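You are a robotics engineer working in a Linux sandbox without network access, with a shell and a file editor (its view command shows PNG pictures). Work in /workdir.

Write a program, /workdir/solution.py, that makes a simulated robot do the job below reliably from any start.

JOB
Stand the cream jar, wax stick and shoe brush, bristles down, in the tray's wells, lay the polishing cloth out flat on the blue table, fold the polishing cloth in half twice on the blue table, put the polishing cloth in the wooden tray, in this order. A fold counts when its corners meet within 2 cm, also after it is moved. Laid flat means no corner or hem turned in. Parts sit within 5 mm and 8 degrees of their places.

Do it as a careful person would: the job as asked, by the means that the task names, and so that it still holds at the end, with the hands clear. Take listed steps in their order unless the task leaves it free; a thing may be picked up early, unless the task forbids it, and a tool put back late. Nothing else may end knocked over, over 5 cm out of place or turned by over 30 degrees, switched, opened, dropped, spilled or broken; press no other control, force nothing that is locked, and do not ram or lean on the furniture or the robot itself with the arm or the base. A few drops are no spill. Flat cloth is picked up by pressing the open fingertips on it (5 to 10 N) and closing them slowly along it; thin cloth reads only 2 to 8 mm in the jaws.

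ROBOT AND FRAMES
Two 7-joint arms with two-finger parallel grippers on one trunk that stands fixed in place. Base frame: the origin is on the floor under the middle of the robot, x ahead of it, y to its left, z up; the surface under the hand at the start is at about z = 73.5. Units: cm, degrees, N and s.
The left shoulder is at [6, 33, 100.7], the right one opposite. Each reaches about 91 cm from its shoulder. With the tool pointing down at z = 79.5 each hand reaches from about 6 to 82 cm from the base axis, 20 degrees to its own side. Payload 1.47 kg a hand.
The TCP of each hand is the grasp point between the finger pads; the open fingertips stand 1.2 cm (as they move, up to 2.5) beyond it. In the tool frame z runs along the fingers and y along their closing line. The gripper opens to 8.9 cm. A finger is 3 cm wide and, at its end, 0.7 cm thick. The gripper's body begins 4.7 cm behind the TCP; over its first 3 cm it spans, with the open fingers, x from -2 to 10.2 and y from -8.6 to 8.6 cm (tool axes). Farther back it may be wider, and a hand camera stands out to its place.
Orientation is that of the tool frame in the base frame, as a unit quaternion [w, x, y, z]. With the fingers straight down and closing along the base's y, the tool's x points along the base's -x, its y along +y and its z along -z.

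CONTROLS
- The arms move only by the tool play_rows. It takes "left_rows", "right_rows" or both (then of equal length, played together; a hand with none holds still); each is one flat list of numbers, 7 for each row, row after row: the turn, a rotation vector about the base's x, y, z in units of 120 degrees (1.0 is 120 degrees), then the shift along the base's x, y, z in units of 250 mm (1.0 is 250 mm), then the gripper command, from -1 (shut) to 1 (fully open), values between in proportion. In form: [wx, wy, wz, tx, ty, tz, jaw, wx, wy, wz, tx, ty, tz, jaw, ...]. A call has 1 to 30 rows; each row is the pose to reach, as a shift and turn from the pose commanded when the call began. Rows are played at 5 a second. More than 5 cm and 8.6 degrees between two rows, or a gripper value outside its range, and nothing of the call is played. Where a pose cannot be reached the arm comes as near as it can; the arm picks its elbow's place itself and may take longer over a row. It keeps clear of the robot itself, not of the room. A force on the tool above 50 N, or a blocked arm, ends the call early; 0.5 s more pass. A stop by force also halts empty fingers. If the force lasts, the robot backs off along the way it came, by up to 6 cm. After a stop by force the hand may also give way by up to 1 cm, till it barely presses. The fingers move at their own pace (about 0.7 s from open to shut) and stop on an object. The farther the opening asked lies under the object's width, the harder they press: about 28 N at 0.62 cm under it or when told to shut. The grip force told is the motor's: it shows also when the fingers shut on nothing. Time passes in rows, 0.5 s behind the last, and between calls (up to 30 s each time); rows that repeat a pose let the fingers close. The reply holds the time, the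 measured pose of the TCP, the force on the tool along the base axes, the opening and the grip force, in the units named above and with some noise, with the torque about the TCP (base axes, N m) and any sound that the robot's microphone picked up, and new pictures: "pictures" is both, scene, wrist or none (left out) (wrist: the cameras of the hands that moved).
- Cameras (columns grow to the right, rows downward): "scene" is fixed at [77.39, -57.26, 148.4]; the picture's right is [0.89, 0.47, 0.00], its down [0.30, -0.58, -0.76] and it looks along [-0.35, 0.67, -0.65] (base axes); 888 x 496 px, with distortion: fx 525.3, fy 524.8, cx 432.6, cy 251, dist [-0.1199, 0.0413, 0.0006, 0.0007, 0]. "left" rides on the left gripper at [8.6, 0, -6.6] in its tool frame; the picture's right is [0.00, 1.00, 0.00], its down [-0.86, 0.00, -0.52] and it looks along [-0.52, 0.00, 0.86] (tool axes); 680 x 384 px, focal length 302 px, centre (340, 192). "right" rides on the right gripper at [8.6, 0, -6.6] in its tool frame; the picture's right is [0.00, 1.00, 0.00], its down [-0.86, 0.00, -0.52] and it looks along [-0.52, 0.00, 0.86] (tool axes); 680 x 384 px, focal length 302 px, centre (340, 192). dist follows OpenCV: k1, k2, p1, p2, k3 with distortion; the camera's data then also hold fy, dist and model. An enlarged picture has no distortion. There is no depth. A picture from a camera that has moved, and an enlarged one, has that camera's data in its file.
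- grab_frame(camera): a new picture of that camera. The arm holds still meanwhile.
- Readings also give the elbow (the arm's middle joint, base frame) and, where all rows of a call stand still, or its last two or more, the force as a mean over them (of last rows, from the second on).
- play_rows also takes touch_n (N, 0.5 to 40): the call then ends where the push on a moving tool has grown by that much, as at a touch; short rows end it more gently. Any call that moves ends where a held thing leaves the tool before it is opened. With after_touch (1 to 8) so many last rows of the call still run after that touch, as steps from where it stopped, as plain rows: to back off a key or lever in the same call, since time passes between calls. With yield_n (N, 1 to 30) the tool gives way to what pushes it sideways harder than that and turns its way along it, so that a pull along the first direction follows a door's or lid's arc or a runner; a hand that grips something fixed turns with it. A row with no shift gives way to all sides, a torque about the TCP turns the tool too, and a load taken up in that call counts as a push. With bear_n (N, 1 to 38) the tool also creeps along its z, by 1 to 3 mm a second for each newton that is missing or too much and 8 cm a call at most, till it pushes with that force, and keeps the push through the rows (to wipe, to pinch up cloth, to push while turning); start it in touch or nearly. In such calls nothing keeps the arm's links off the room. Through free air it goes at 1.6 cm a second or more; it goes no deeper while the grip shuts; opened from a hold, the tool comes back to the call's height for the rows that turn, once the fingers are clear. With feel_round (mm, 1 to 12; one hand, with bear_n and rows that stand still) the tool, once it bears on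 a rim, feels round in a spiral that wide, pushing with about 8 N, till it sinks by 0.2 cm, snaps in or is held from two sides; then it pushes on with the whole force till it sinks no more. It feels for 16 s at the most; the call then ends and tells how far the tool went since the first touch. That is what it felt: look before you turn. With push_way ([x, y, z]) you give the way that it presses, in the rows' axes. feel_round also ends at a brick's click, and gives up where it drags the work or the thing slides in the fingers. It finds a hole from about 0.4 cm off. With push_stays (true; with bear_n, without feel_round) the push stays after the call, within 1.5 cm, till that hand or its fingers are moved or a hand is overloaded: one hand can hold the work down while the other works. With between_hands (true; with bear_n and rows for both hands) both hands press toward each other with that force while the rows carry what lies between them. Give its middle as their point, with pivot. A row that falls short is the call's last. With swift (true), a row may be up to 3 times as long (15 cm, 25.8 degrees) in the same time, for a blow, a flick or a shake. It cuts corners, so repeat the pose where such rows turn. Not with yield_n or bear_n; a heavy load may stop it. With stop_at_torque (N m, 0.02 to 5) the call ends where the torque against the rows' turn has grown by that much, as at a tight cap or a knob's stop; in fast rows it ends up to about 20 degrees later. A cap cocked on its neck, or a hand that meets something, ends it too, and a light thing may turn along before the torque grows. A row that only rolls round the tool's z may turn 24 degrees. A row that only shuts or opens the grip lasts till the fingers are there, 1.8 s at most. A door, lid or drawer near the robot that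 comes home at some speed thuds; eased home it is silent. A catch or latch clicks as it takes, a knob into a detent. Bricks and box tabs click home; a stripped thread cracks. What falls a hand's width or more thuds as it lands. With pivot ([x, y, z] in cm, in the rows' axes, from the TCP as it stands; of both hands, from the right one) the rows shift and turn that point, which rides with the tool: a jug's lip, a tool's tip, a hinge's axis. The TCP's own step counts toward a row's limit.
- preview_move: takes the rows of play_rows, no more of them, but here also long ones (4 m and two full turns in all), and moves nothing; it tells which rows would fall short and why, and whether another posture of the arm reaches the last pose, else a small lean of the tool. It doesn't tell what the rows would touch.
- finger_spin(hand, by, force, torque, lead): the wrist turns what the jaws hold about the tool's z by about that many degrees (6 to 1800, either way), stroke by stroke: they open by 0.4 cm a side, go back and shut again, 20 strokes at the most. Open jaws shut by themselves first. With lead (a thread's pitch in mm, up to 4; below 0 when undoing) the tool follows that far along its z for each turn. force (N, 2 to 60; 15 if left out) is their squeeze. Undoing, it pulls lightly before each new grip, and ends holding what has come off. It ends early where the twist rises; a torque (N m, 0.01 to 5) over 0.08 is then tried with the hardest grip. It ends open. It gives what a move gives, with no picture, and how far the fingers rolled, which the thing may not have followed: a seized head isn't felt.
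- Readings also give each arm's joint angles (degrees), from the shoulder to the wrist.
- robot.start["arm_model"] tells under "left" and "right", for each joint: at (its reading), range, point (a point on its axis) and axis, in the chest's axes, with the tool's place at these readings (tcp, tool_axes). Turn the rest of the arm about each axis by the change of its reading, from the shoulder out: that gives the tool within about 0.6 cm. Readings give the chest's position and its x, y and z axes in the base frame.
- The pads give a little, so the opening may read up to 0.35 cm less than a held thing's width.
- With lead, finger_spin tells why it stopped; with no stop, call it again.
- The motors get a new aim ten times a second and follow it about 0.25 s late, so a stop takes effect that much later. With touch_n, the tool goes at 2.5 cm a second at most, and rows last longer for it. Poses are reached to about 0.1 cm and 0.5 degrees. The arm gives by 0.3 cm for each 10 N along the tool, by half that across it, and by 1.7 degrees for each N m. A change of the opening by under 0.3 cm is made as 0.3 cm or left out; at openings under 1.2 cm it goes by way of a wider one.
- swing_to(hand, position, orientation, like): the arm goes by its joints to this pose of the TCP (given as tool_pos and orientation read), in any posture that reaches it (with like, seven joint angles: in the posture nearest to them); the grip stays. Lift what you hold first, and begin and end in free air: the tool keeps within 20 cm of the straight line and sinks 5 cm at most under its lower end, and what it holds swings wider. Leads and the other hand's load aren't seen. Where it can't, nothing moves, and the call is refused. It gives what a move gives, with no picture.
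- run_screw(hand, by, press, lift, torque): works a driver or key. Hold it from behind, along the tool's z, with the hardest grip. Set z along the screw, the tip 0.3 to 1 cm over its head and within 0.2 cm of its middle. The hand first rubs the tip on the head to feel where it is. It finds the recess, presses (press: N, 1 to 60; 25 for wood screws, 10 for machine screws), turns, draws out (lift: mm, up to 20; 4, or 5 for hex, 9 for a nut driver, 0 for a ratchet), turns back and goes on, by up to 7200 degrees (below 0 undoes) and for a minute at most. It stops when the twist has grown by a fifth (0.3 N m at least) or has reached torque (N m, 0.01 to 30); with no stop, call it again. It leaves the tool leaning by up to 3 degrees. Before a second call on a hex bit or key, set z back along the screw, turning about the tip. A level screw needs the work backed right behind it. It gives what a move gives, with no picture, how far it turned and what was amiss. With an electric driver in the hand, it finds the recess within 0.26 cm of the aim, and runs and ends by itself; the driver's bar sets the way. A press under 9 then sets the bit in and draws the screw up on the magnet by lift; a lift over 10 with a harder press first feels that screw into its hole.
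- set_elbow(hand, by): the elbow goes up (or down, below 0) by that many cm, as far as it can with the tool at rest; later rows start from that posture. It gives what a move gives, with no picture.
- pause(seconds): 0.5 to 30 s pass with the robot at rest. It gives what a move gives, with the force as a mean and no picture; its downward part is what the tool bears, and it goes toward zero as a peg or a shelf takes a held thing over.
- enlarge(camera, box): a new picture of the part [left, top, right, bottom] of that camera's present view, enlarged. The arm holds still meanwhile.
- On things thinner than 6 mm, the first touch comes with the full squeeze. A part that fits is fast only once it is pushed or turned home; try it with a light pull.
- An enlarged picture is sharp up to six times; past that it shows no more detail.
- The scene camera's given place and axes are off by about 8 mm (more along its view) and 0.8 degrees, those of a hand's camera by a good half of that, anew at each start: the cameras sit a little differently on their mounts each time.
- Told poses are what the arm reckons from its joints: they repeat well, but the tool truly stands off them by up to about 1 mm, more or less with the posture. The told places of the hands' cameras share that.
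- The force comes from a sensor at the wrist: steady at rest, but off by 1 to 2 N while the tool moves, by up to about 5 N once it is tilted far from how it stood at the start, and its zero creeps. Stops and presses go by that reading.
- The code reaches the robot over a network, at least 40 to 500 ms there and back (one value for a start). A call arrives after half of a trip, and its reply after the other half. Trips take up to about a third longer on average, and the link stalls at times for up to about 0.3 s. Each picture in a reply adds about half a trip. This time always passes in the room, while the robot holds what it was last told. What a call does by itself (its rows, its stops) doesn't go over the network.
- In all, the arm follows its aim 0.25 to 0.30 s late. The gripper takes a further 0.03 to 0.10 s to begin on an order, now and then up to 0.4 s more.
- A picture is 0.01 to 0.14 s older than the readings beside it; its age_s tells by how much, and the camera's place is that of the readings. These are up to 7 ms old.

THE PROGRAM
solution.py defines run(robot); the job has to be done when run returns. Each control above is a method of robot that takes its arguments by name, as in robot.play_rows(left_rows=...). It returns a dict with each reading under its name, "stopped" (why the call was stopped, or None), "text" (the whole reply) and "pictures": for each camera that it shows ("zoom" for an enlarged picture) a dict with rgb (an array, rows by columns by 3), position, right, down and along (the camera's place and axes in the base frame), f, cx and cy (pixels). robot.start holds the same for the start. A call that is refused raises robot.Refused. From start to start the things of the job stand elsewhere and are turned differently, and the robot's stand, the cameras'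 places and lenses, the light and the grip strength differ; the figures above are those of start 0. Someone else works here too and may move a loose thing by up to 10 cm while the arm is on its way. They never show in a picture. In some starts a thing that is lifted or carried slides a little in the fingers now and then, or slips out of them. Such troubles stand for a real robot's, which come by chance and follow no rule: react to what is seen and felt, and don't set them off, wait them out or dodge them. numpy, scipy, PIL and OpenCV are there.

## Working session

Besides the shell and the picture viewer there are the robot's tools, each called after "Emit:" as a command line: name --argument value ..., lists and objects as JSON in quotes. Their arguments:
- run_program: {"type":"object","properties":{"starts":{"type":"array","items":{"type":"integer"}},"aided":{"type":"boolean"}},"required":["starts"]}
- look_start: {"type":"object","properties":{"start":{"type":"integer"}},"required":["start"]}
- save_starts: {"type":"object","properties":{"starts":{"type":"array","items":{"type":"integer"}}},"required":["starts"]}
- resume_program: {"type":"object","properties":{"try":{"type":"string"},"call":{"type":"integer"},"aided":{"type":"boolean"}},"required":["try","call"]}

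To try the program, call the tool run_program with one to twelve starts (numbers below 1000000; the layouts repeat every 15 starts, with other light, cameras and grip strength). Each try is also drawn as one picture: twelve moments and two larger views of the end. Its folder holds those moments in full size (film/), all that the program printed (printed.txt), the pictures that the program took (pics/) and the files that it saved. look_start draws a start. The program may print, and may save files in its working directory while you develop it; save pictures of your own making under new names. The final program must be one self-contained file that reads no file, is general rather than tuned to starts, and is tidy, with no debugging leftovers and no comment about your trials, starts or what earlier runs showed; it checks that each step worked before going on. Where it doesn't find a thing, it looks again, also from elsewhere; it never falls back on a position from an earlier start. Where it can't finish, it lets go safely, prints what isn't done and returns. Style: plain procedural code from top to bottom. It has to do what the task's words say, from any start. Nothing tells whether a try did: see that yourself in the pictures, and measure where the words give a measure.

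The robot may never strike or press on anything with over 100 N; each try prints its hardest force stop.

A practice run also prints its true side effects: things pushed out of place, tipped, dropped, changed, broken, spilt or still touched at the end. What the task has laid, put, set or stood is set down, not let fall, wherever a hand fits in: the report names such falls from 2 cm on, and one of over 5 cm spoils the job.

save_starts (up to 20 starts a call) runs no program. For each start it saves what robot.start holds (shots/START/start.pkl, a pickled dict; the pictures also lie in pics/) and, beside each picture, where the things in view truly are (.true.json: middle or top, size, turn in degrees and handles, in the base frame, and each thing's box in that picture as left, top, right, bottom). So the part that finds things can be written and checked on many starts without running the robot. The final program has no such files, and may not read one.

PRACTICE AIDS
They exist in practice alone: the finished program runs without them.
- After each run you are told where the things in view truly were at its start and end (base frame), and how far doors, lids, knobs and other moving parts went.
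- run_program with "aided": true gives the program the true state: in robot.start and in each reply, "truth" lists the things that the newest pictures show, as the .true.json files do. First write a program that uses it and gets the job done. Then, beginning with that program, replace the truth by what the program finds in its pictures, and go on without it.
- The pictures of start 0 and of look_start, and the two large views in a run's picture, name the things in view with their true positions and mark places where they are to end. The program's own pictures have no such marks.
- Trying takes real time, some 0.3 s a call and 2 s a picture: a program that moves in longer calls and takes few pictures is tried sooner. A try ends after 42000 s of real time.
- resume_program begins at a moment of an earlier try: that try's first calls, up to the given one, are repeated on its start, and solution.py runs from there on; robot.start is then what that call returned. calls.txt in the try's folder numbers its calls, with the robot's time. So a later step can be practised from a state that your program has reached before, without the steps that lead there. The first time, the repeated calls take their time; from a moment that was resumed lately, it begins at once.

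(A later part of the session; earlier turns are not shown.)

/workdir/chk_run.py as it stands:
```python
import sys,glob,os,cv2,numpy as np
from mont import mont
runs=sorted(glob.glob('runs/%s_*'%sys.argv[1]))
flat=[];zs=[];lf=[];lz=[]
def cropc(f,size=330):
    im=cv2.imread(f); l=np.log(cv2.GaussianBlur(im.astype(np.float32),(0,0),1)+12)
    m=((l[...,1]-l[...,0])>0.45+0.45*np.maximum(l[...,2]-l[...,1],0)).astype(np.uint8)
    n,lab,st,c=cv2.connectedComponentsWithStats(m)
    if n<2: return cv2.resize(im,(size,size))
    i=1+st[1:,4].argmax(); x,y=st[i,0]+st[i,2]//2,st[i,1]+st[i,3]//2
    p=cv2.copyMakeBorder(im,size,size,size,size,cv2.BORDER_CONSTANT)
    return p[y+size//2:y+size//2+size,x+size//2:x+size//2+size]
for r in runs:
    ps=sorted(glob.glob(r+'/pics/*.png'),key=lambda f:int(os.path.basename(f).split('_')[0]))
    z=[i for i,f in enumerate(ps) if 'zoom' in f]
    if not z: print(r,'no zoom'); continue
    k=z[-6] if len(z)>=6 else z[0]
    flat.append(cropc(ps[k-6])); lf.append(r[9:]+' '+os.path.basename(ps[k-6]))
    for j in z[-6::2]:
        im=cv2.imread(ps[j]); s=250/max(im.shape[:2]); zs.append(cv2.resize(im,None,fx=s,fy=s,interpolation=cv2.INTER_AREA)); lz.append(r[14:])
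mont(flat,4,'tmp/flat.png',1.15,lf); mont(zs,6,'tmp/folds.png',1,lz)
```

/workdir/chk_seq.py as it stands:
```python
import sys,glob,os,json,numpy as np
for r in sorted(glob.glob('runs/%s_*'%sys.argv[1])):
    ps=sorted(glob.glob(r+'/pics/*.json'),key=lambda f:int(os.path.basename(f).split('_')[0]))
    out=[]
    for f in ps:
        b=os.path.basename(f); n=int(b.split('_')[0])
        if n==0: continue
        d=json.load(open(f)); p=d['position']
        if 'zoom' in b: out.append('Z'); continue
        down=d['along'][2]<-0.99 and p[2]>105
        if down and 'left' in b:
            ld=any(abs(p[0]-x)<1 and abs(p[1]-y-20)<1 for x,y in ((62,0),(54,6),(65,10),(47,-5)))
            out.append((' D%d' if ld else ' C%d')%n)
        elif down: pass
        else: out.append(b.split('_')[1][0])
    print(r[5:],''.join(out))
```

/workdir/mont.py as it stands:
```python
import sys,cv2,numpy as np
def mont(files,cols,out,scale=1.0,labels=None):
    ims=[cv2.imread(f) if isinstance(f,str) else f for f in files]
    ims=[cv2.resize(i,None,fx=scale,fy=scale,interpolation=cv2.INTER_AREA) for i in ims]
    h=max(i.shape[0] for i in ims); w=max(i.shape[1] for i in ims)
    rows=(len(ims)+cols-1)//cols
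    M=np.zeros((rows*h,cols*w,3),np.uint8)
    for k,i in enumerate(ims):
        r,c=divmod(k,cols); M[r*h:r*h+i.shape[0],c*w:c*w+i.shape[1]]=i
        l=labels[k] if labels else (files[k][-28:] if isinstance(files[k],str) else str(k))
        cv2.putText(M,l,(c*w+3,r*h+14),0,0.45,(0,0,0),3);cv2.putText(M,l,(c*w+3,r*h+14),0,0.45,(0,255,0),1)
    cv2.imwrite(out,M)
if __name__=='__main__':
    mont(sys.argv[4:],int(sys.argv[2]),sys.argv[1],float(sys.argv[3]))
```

```bash
cd /workdir && python3 chk_run.py 104; python3 chk_seq.py 104 | cut -c1-520; cat runs/104_*/printed.txt | head; md5sum solution.py old/solution104.py
```

```text
104_start152  D4rllrr D29lllll D53lllll D78lllll C102r C124l C146l C165 C167ZZr C181lrlrlr C209 C211ZZr C227lrr C241lrlrlr C269 C273 C275ZZ C281
104_start153  D5rllrr D30r D45rrrrr D69lllll D92lllll C114l C138l C179l C201l C222 C225l C247l C268l C285 C287ZZr C301lrlrlr C328 C330ZZr C346lrr C360lrlrlr C386 C390 C392ZZ C398
104_start154  D5rllrr D30lllll D54lllll D79lllll C103l C128l C149l C172l C191 C194ZZr C207lrlrlr C235 C237ZZr C251lrr C265lrlrlr C293 C297 C299ZZ C304
104_start155  D4rllrr D29lllll D54lllll D81lllll C104l C128l C151l C173l C196l C213l C235l C252 C254ZZr C267lrr C283lrlrlr C309 C311ZZr C326r C337lrr C353lr C372lrr C386lrl C406lrr C419lrl C439 C442l C460l C478l C499l C520l C541l C561l C582l C603l C624l C644l C665l C687l C707l C728l C747l C768r C782l C803l C819 C821ZZr C835lrlrlr C861 C863ZZr C878r C888lrr C902lrlrlr C929 C933 C935ZZ C941
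104_start156  D4rllrr D29lllll D53r D67lllll D98lllll C120l C143l C166l C187r C204l C226l C248l C268l C283l C305l C323 C325ZZr C339lrlrlr C366 C368ZZr C383lrr C396lrlrlr C424 C428 C430ZZ C436
104_start157  D4rllrr D29lllll D53lllll D78lllll C101l C125l C147l C177l C207l C225 C227ZZr C240lrr C255lrlrlr C283 C285ZZr C300lrr C314lrlrlr C342 C346 C348ZZ C354
104_start158  D4rllrr D29lllll D54lllll D79ll D99lllll C121r C141l C164l C186l C209l C230l C248 C250ZZr C264lrlrlr C292 C294ZZr C309lrr C322lrlrlr C350 C354 C356ZZ C362
104_start159  D5rllrr D31lllll D56lllll D84lllll C107l C131l C154l C176l C198l C217 C219ZZr C232lrlrlr C259 C261ZZr C277lrr C292lrlrlr C320 C324 C326ZZ C332
104_start160  D5rllrr D30lll D50lllll D76lllll D99lllll C121r C141l C164l C187l C225l C245l C267l C283l C305l C327l C347l C362l C383l C402 C404ZZr C417lrlrlr C443 C445ZZr C460lrr C474lrlrlr C502 C506 C508ZZ C514
104_start161  D7rllrr D32lllll D57lllll D81lllll C104l C128l C151l C174l C197l C215l C238l C256l C282l C305l C327l C348l C369l C390l C410l C428 C430ZZr C442lrlrlr C468 C470ZZr C485lrr C500lrlrlr C527 C531 C533ZZ C539
104_start162  D5rllrr D30lllll D54lllll D79ll D91 D96 D99 D103r D110ll D120lllll C142r C161l C184l C213l C235l C257l C282l C303l C333l C355l C376l C396l C417l C432l C453l C471 C474l C495l C515l C535 C539l C559l C579l C594l C614l C635l C655l C675l C694 C696ZZr C708lrlrlr C735 C737ZZr C751lrr C765lrlrlr C791 C795 C797ZZ C803
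104_start163  D6rllrr D31lllll D56lllll D81lllll C104l C128l C167l C187l C206l C225l C246l C268l C288 C292l C313l C333r C349l C370l C387 C389ZZr C402lrlrlr C429 C431ZZr C446lrr C459lrlrlr C489 C493 C495ZZ C501
daf5777ca3163e62dca7bd1252f97272  solution.py
daf5777ca3163e62dca7bd1252f97272  old/solution104.py
```

View /workdir/tmp/flat.png

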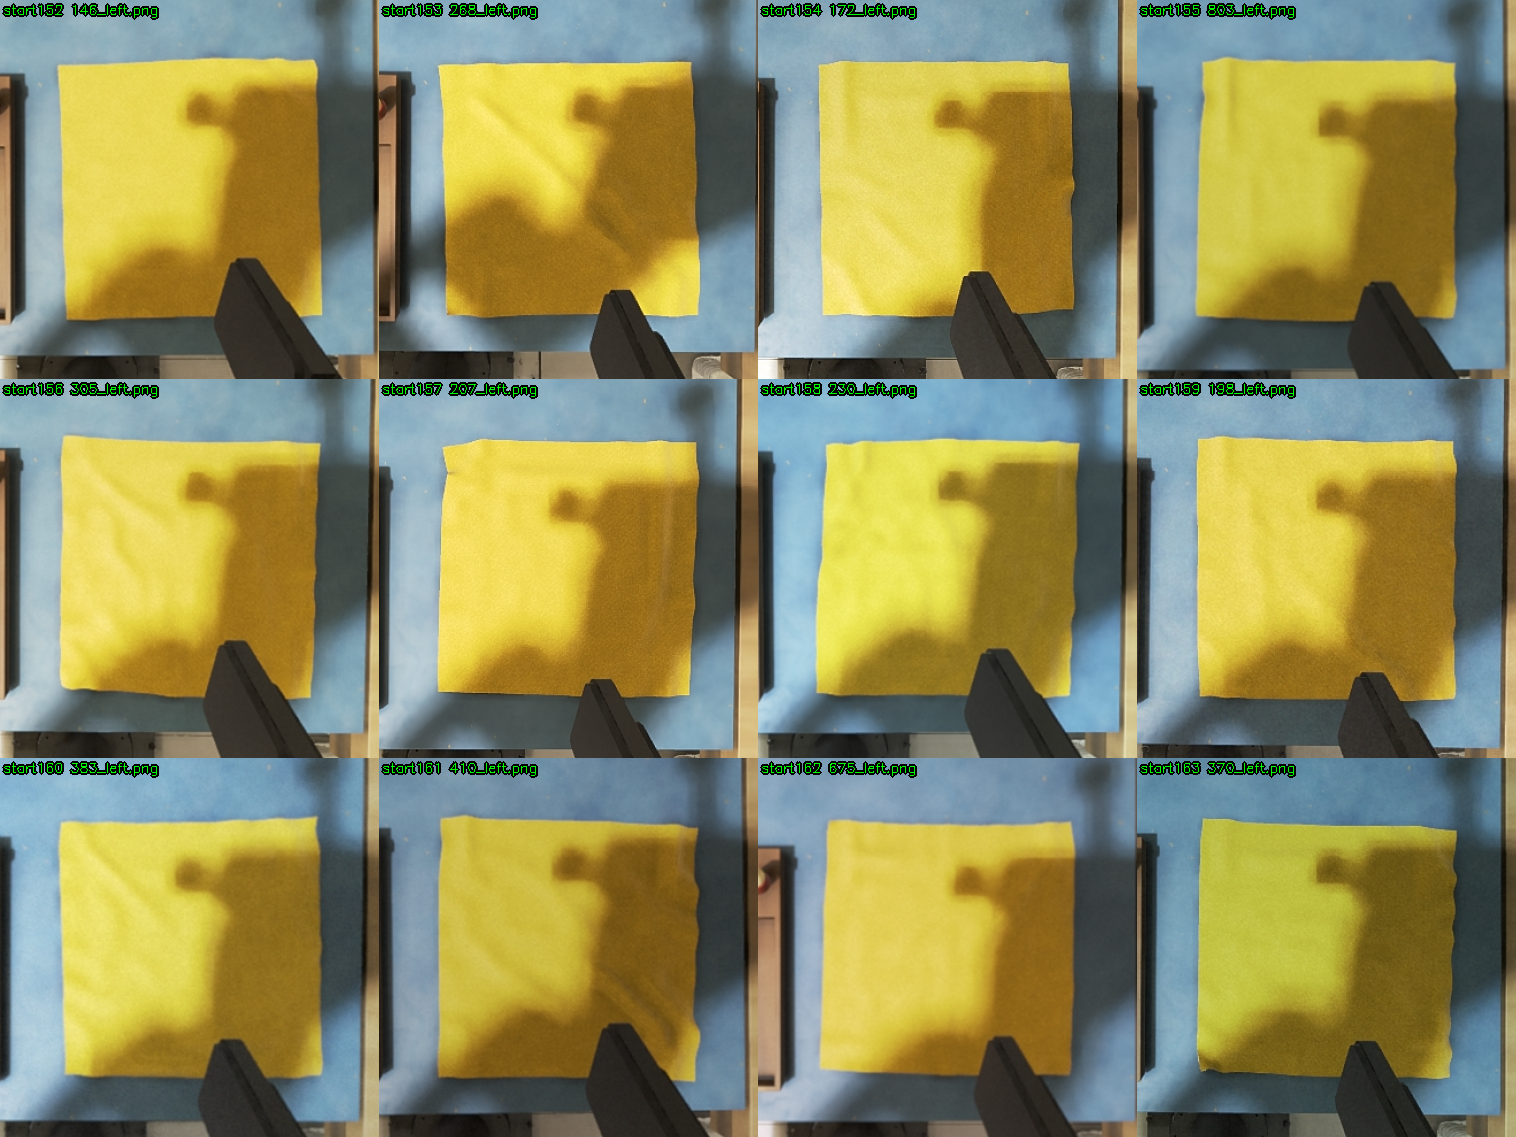

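View /workdir/tmp/folds.png

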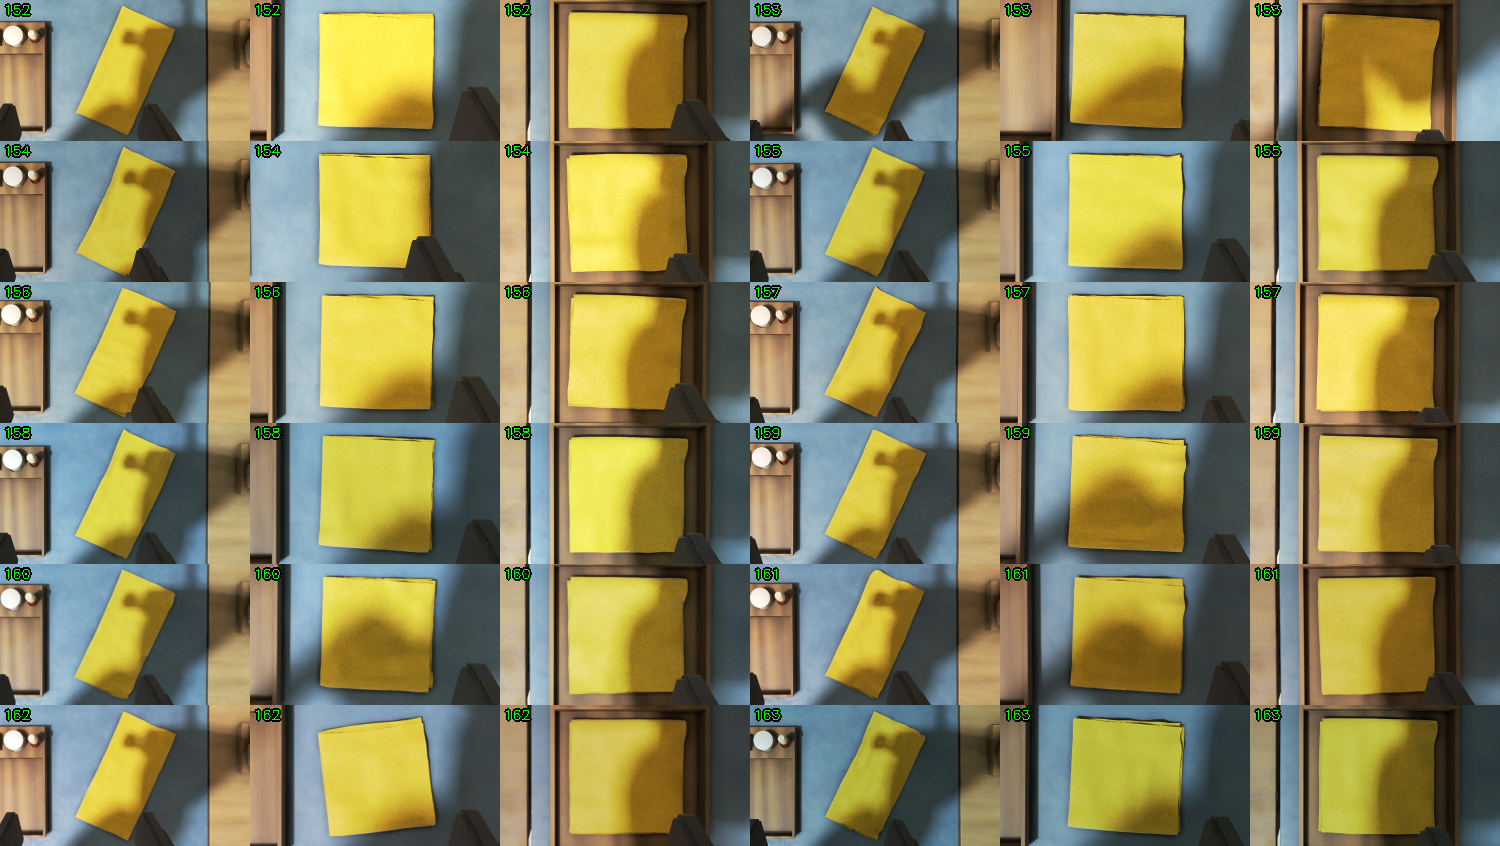

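```bash
cd /workdir && python3 - <<'EOF'
import cv2,numpy as np,glob
from mont import mont
ims=[];ls=[]
for s,n in ((163,370),(157,207)):
    for k,h in ((0,'left'),(1,'right')):
        f=f'runs/104_start{s}/pics/{n+k:03d}_{h}.png'
        im=cv2.imread(f); im=im[40:340,290:610] if h=='left' else im[40:340,80:400]
        ims.append(cv2.resize(im,None,fx=2,fy=2,interpolation=cv2.INTER_CUBIC)); ls.append(f'{s} {h}')
mont(ims,2,'tmp/a.png',1.0,ls)
ims=[];ls=[]
for s,ns in ((158,(79,99,121)),(160,(30,50,76)),(162,(79,91,96,99,103,110,120,142)),(153,(30,45)),(156,(53,67))):
    for n in ns:
        ims.append(cv2.imread(f'runs/104_start{s}/pics/{n:03d}_left.png')[:,100:]); ls.append(f'{s} {n}')
mont(ims,4,'tmp/b.png',0.66,ls)
ims=[];ls=[]
for s,ns in ((153,(201,222,247)),(155,(337,372,406,439)),(162,(453,471,515,535)),(163,(268,288,313))):
    for n in ns:
        ims.append(cv2.imread(f'runs/104_start{s}/pics/{n:03d}_left.png')[:384,250:634]); ls.append(f'{s} {n}')
mont(ims,7,'tmp/c.png',0.56,ls)
EOF
```

```text
(no output)
```

View /workdir/tmp/a.png

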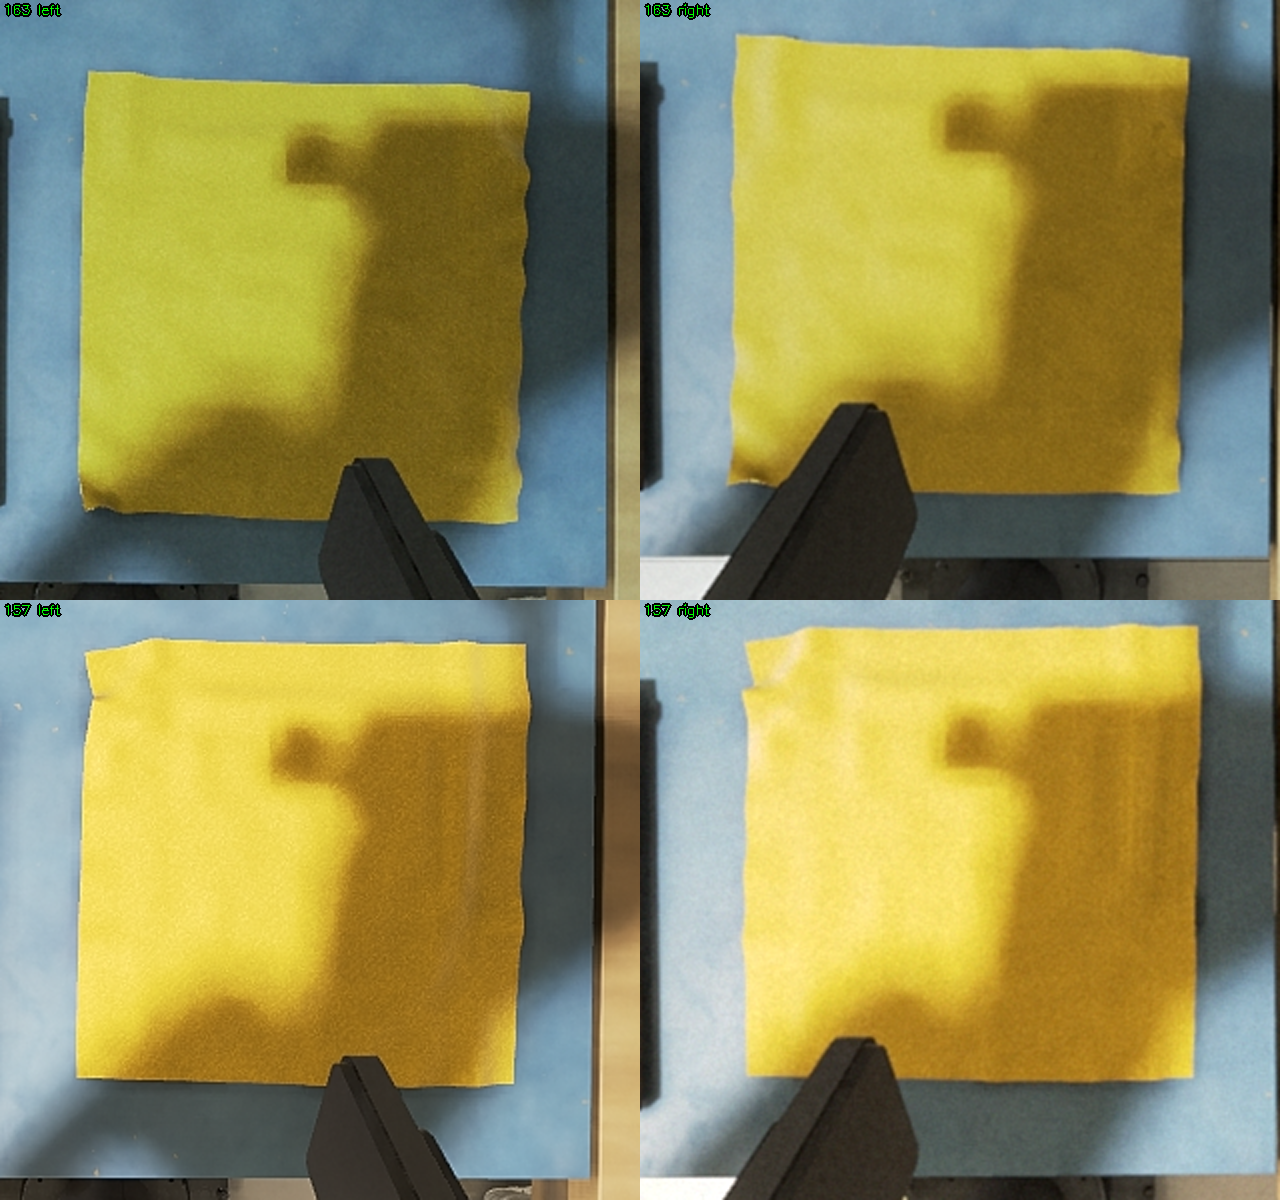

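View /workdir/tmp/b.png

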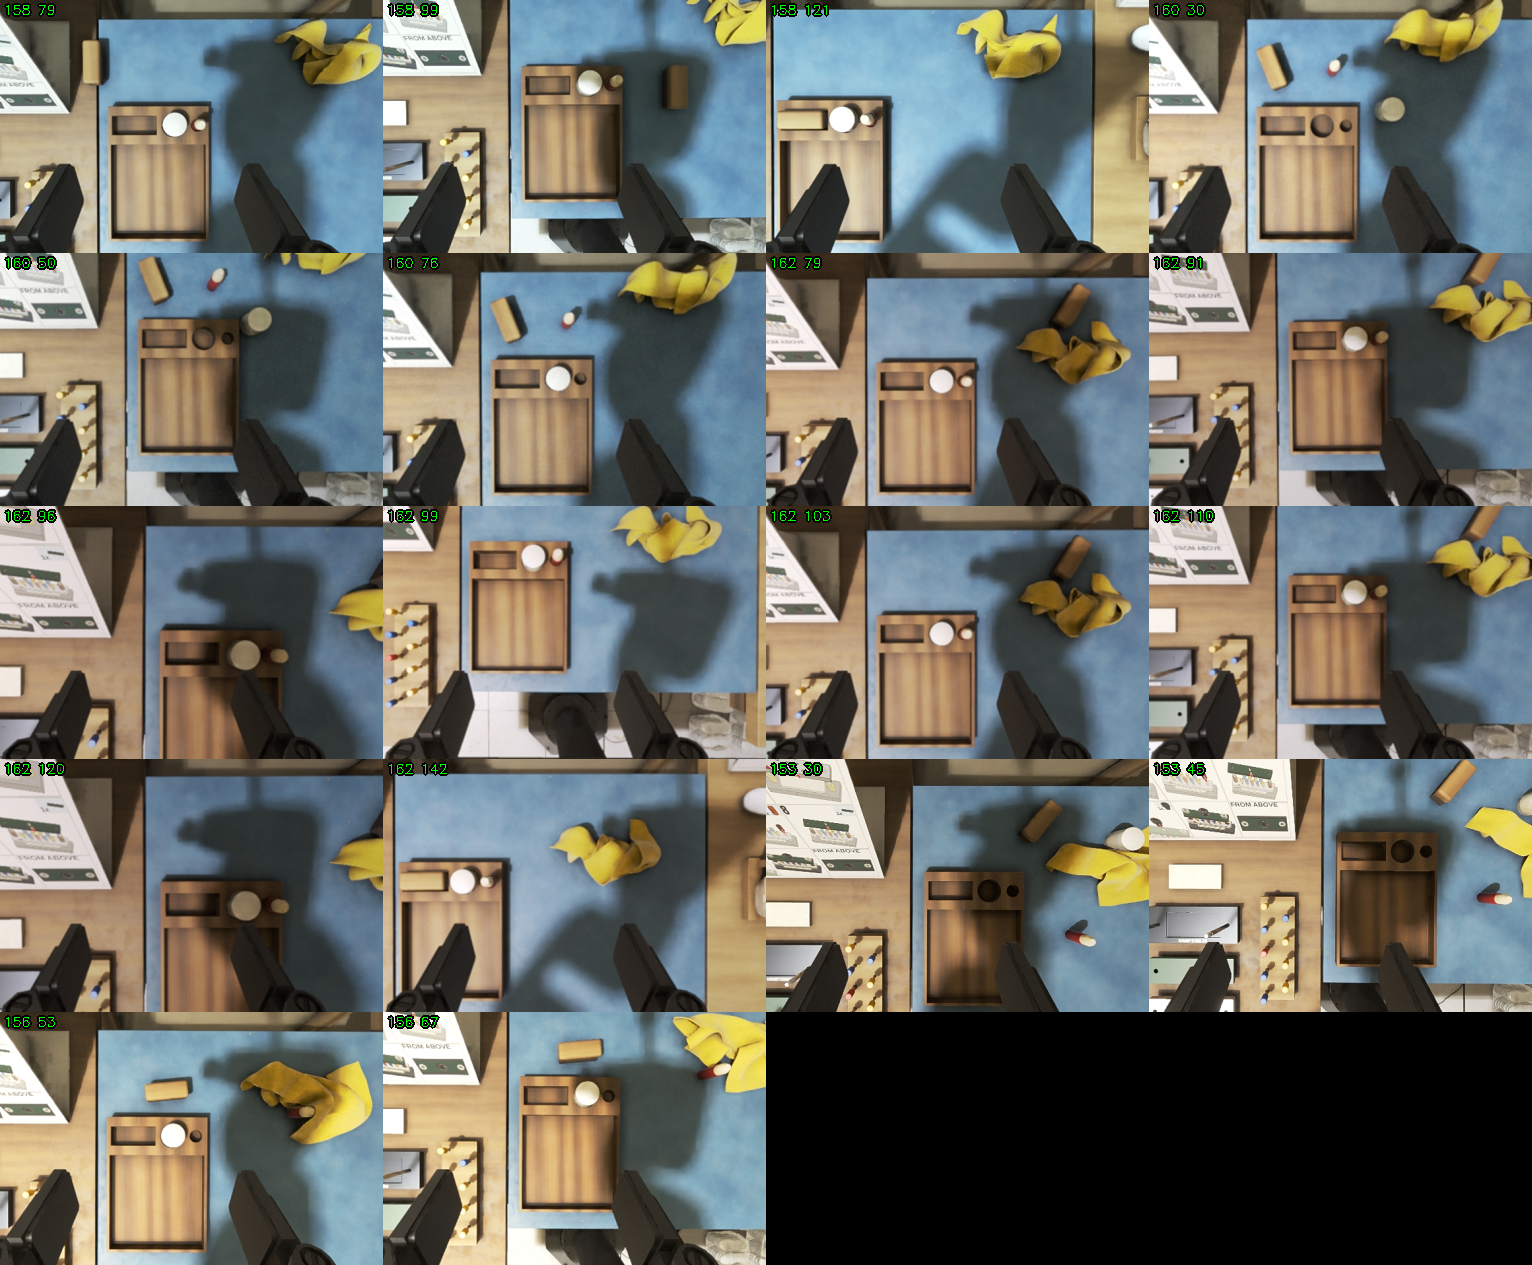

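View /workdir/tmp/c.png

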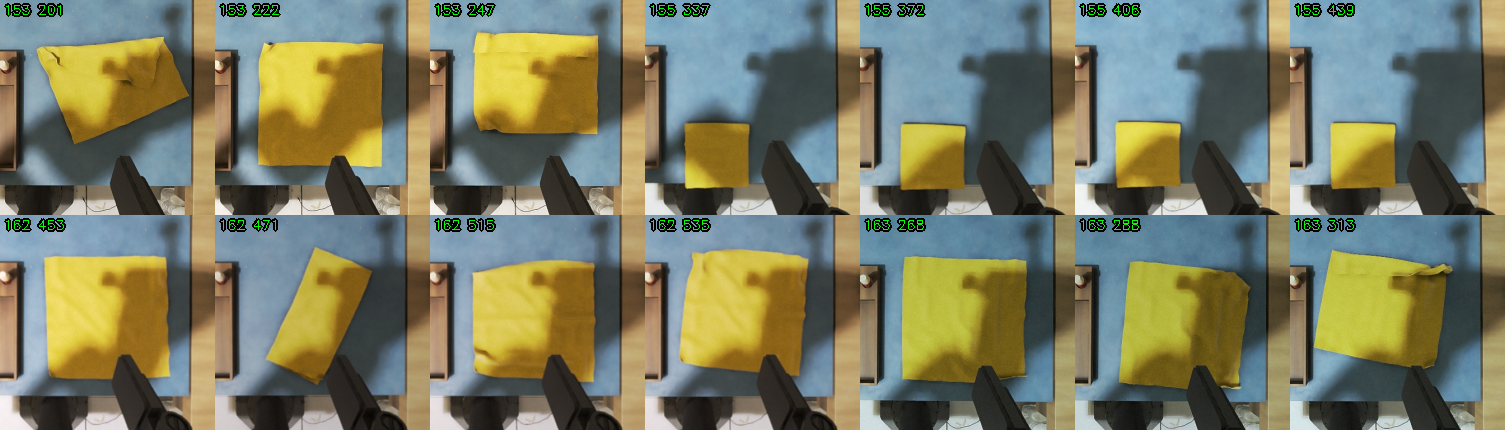

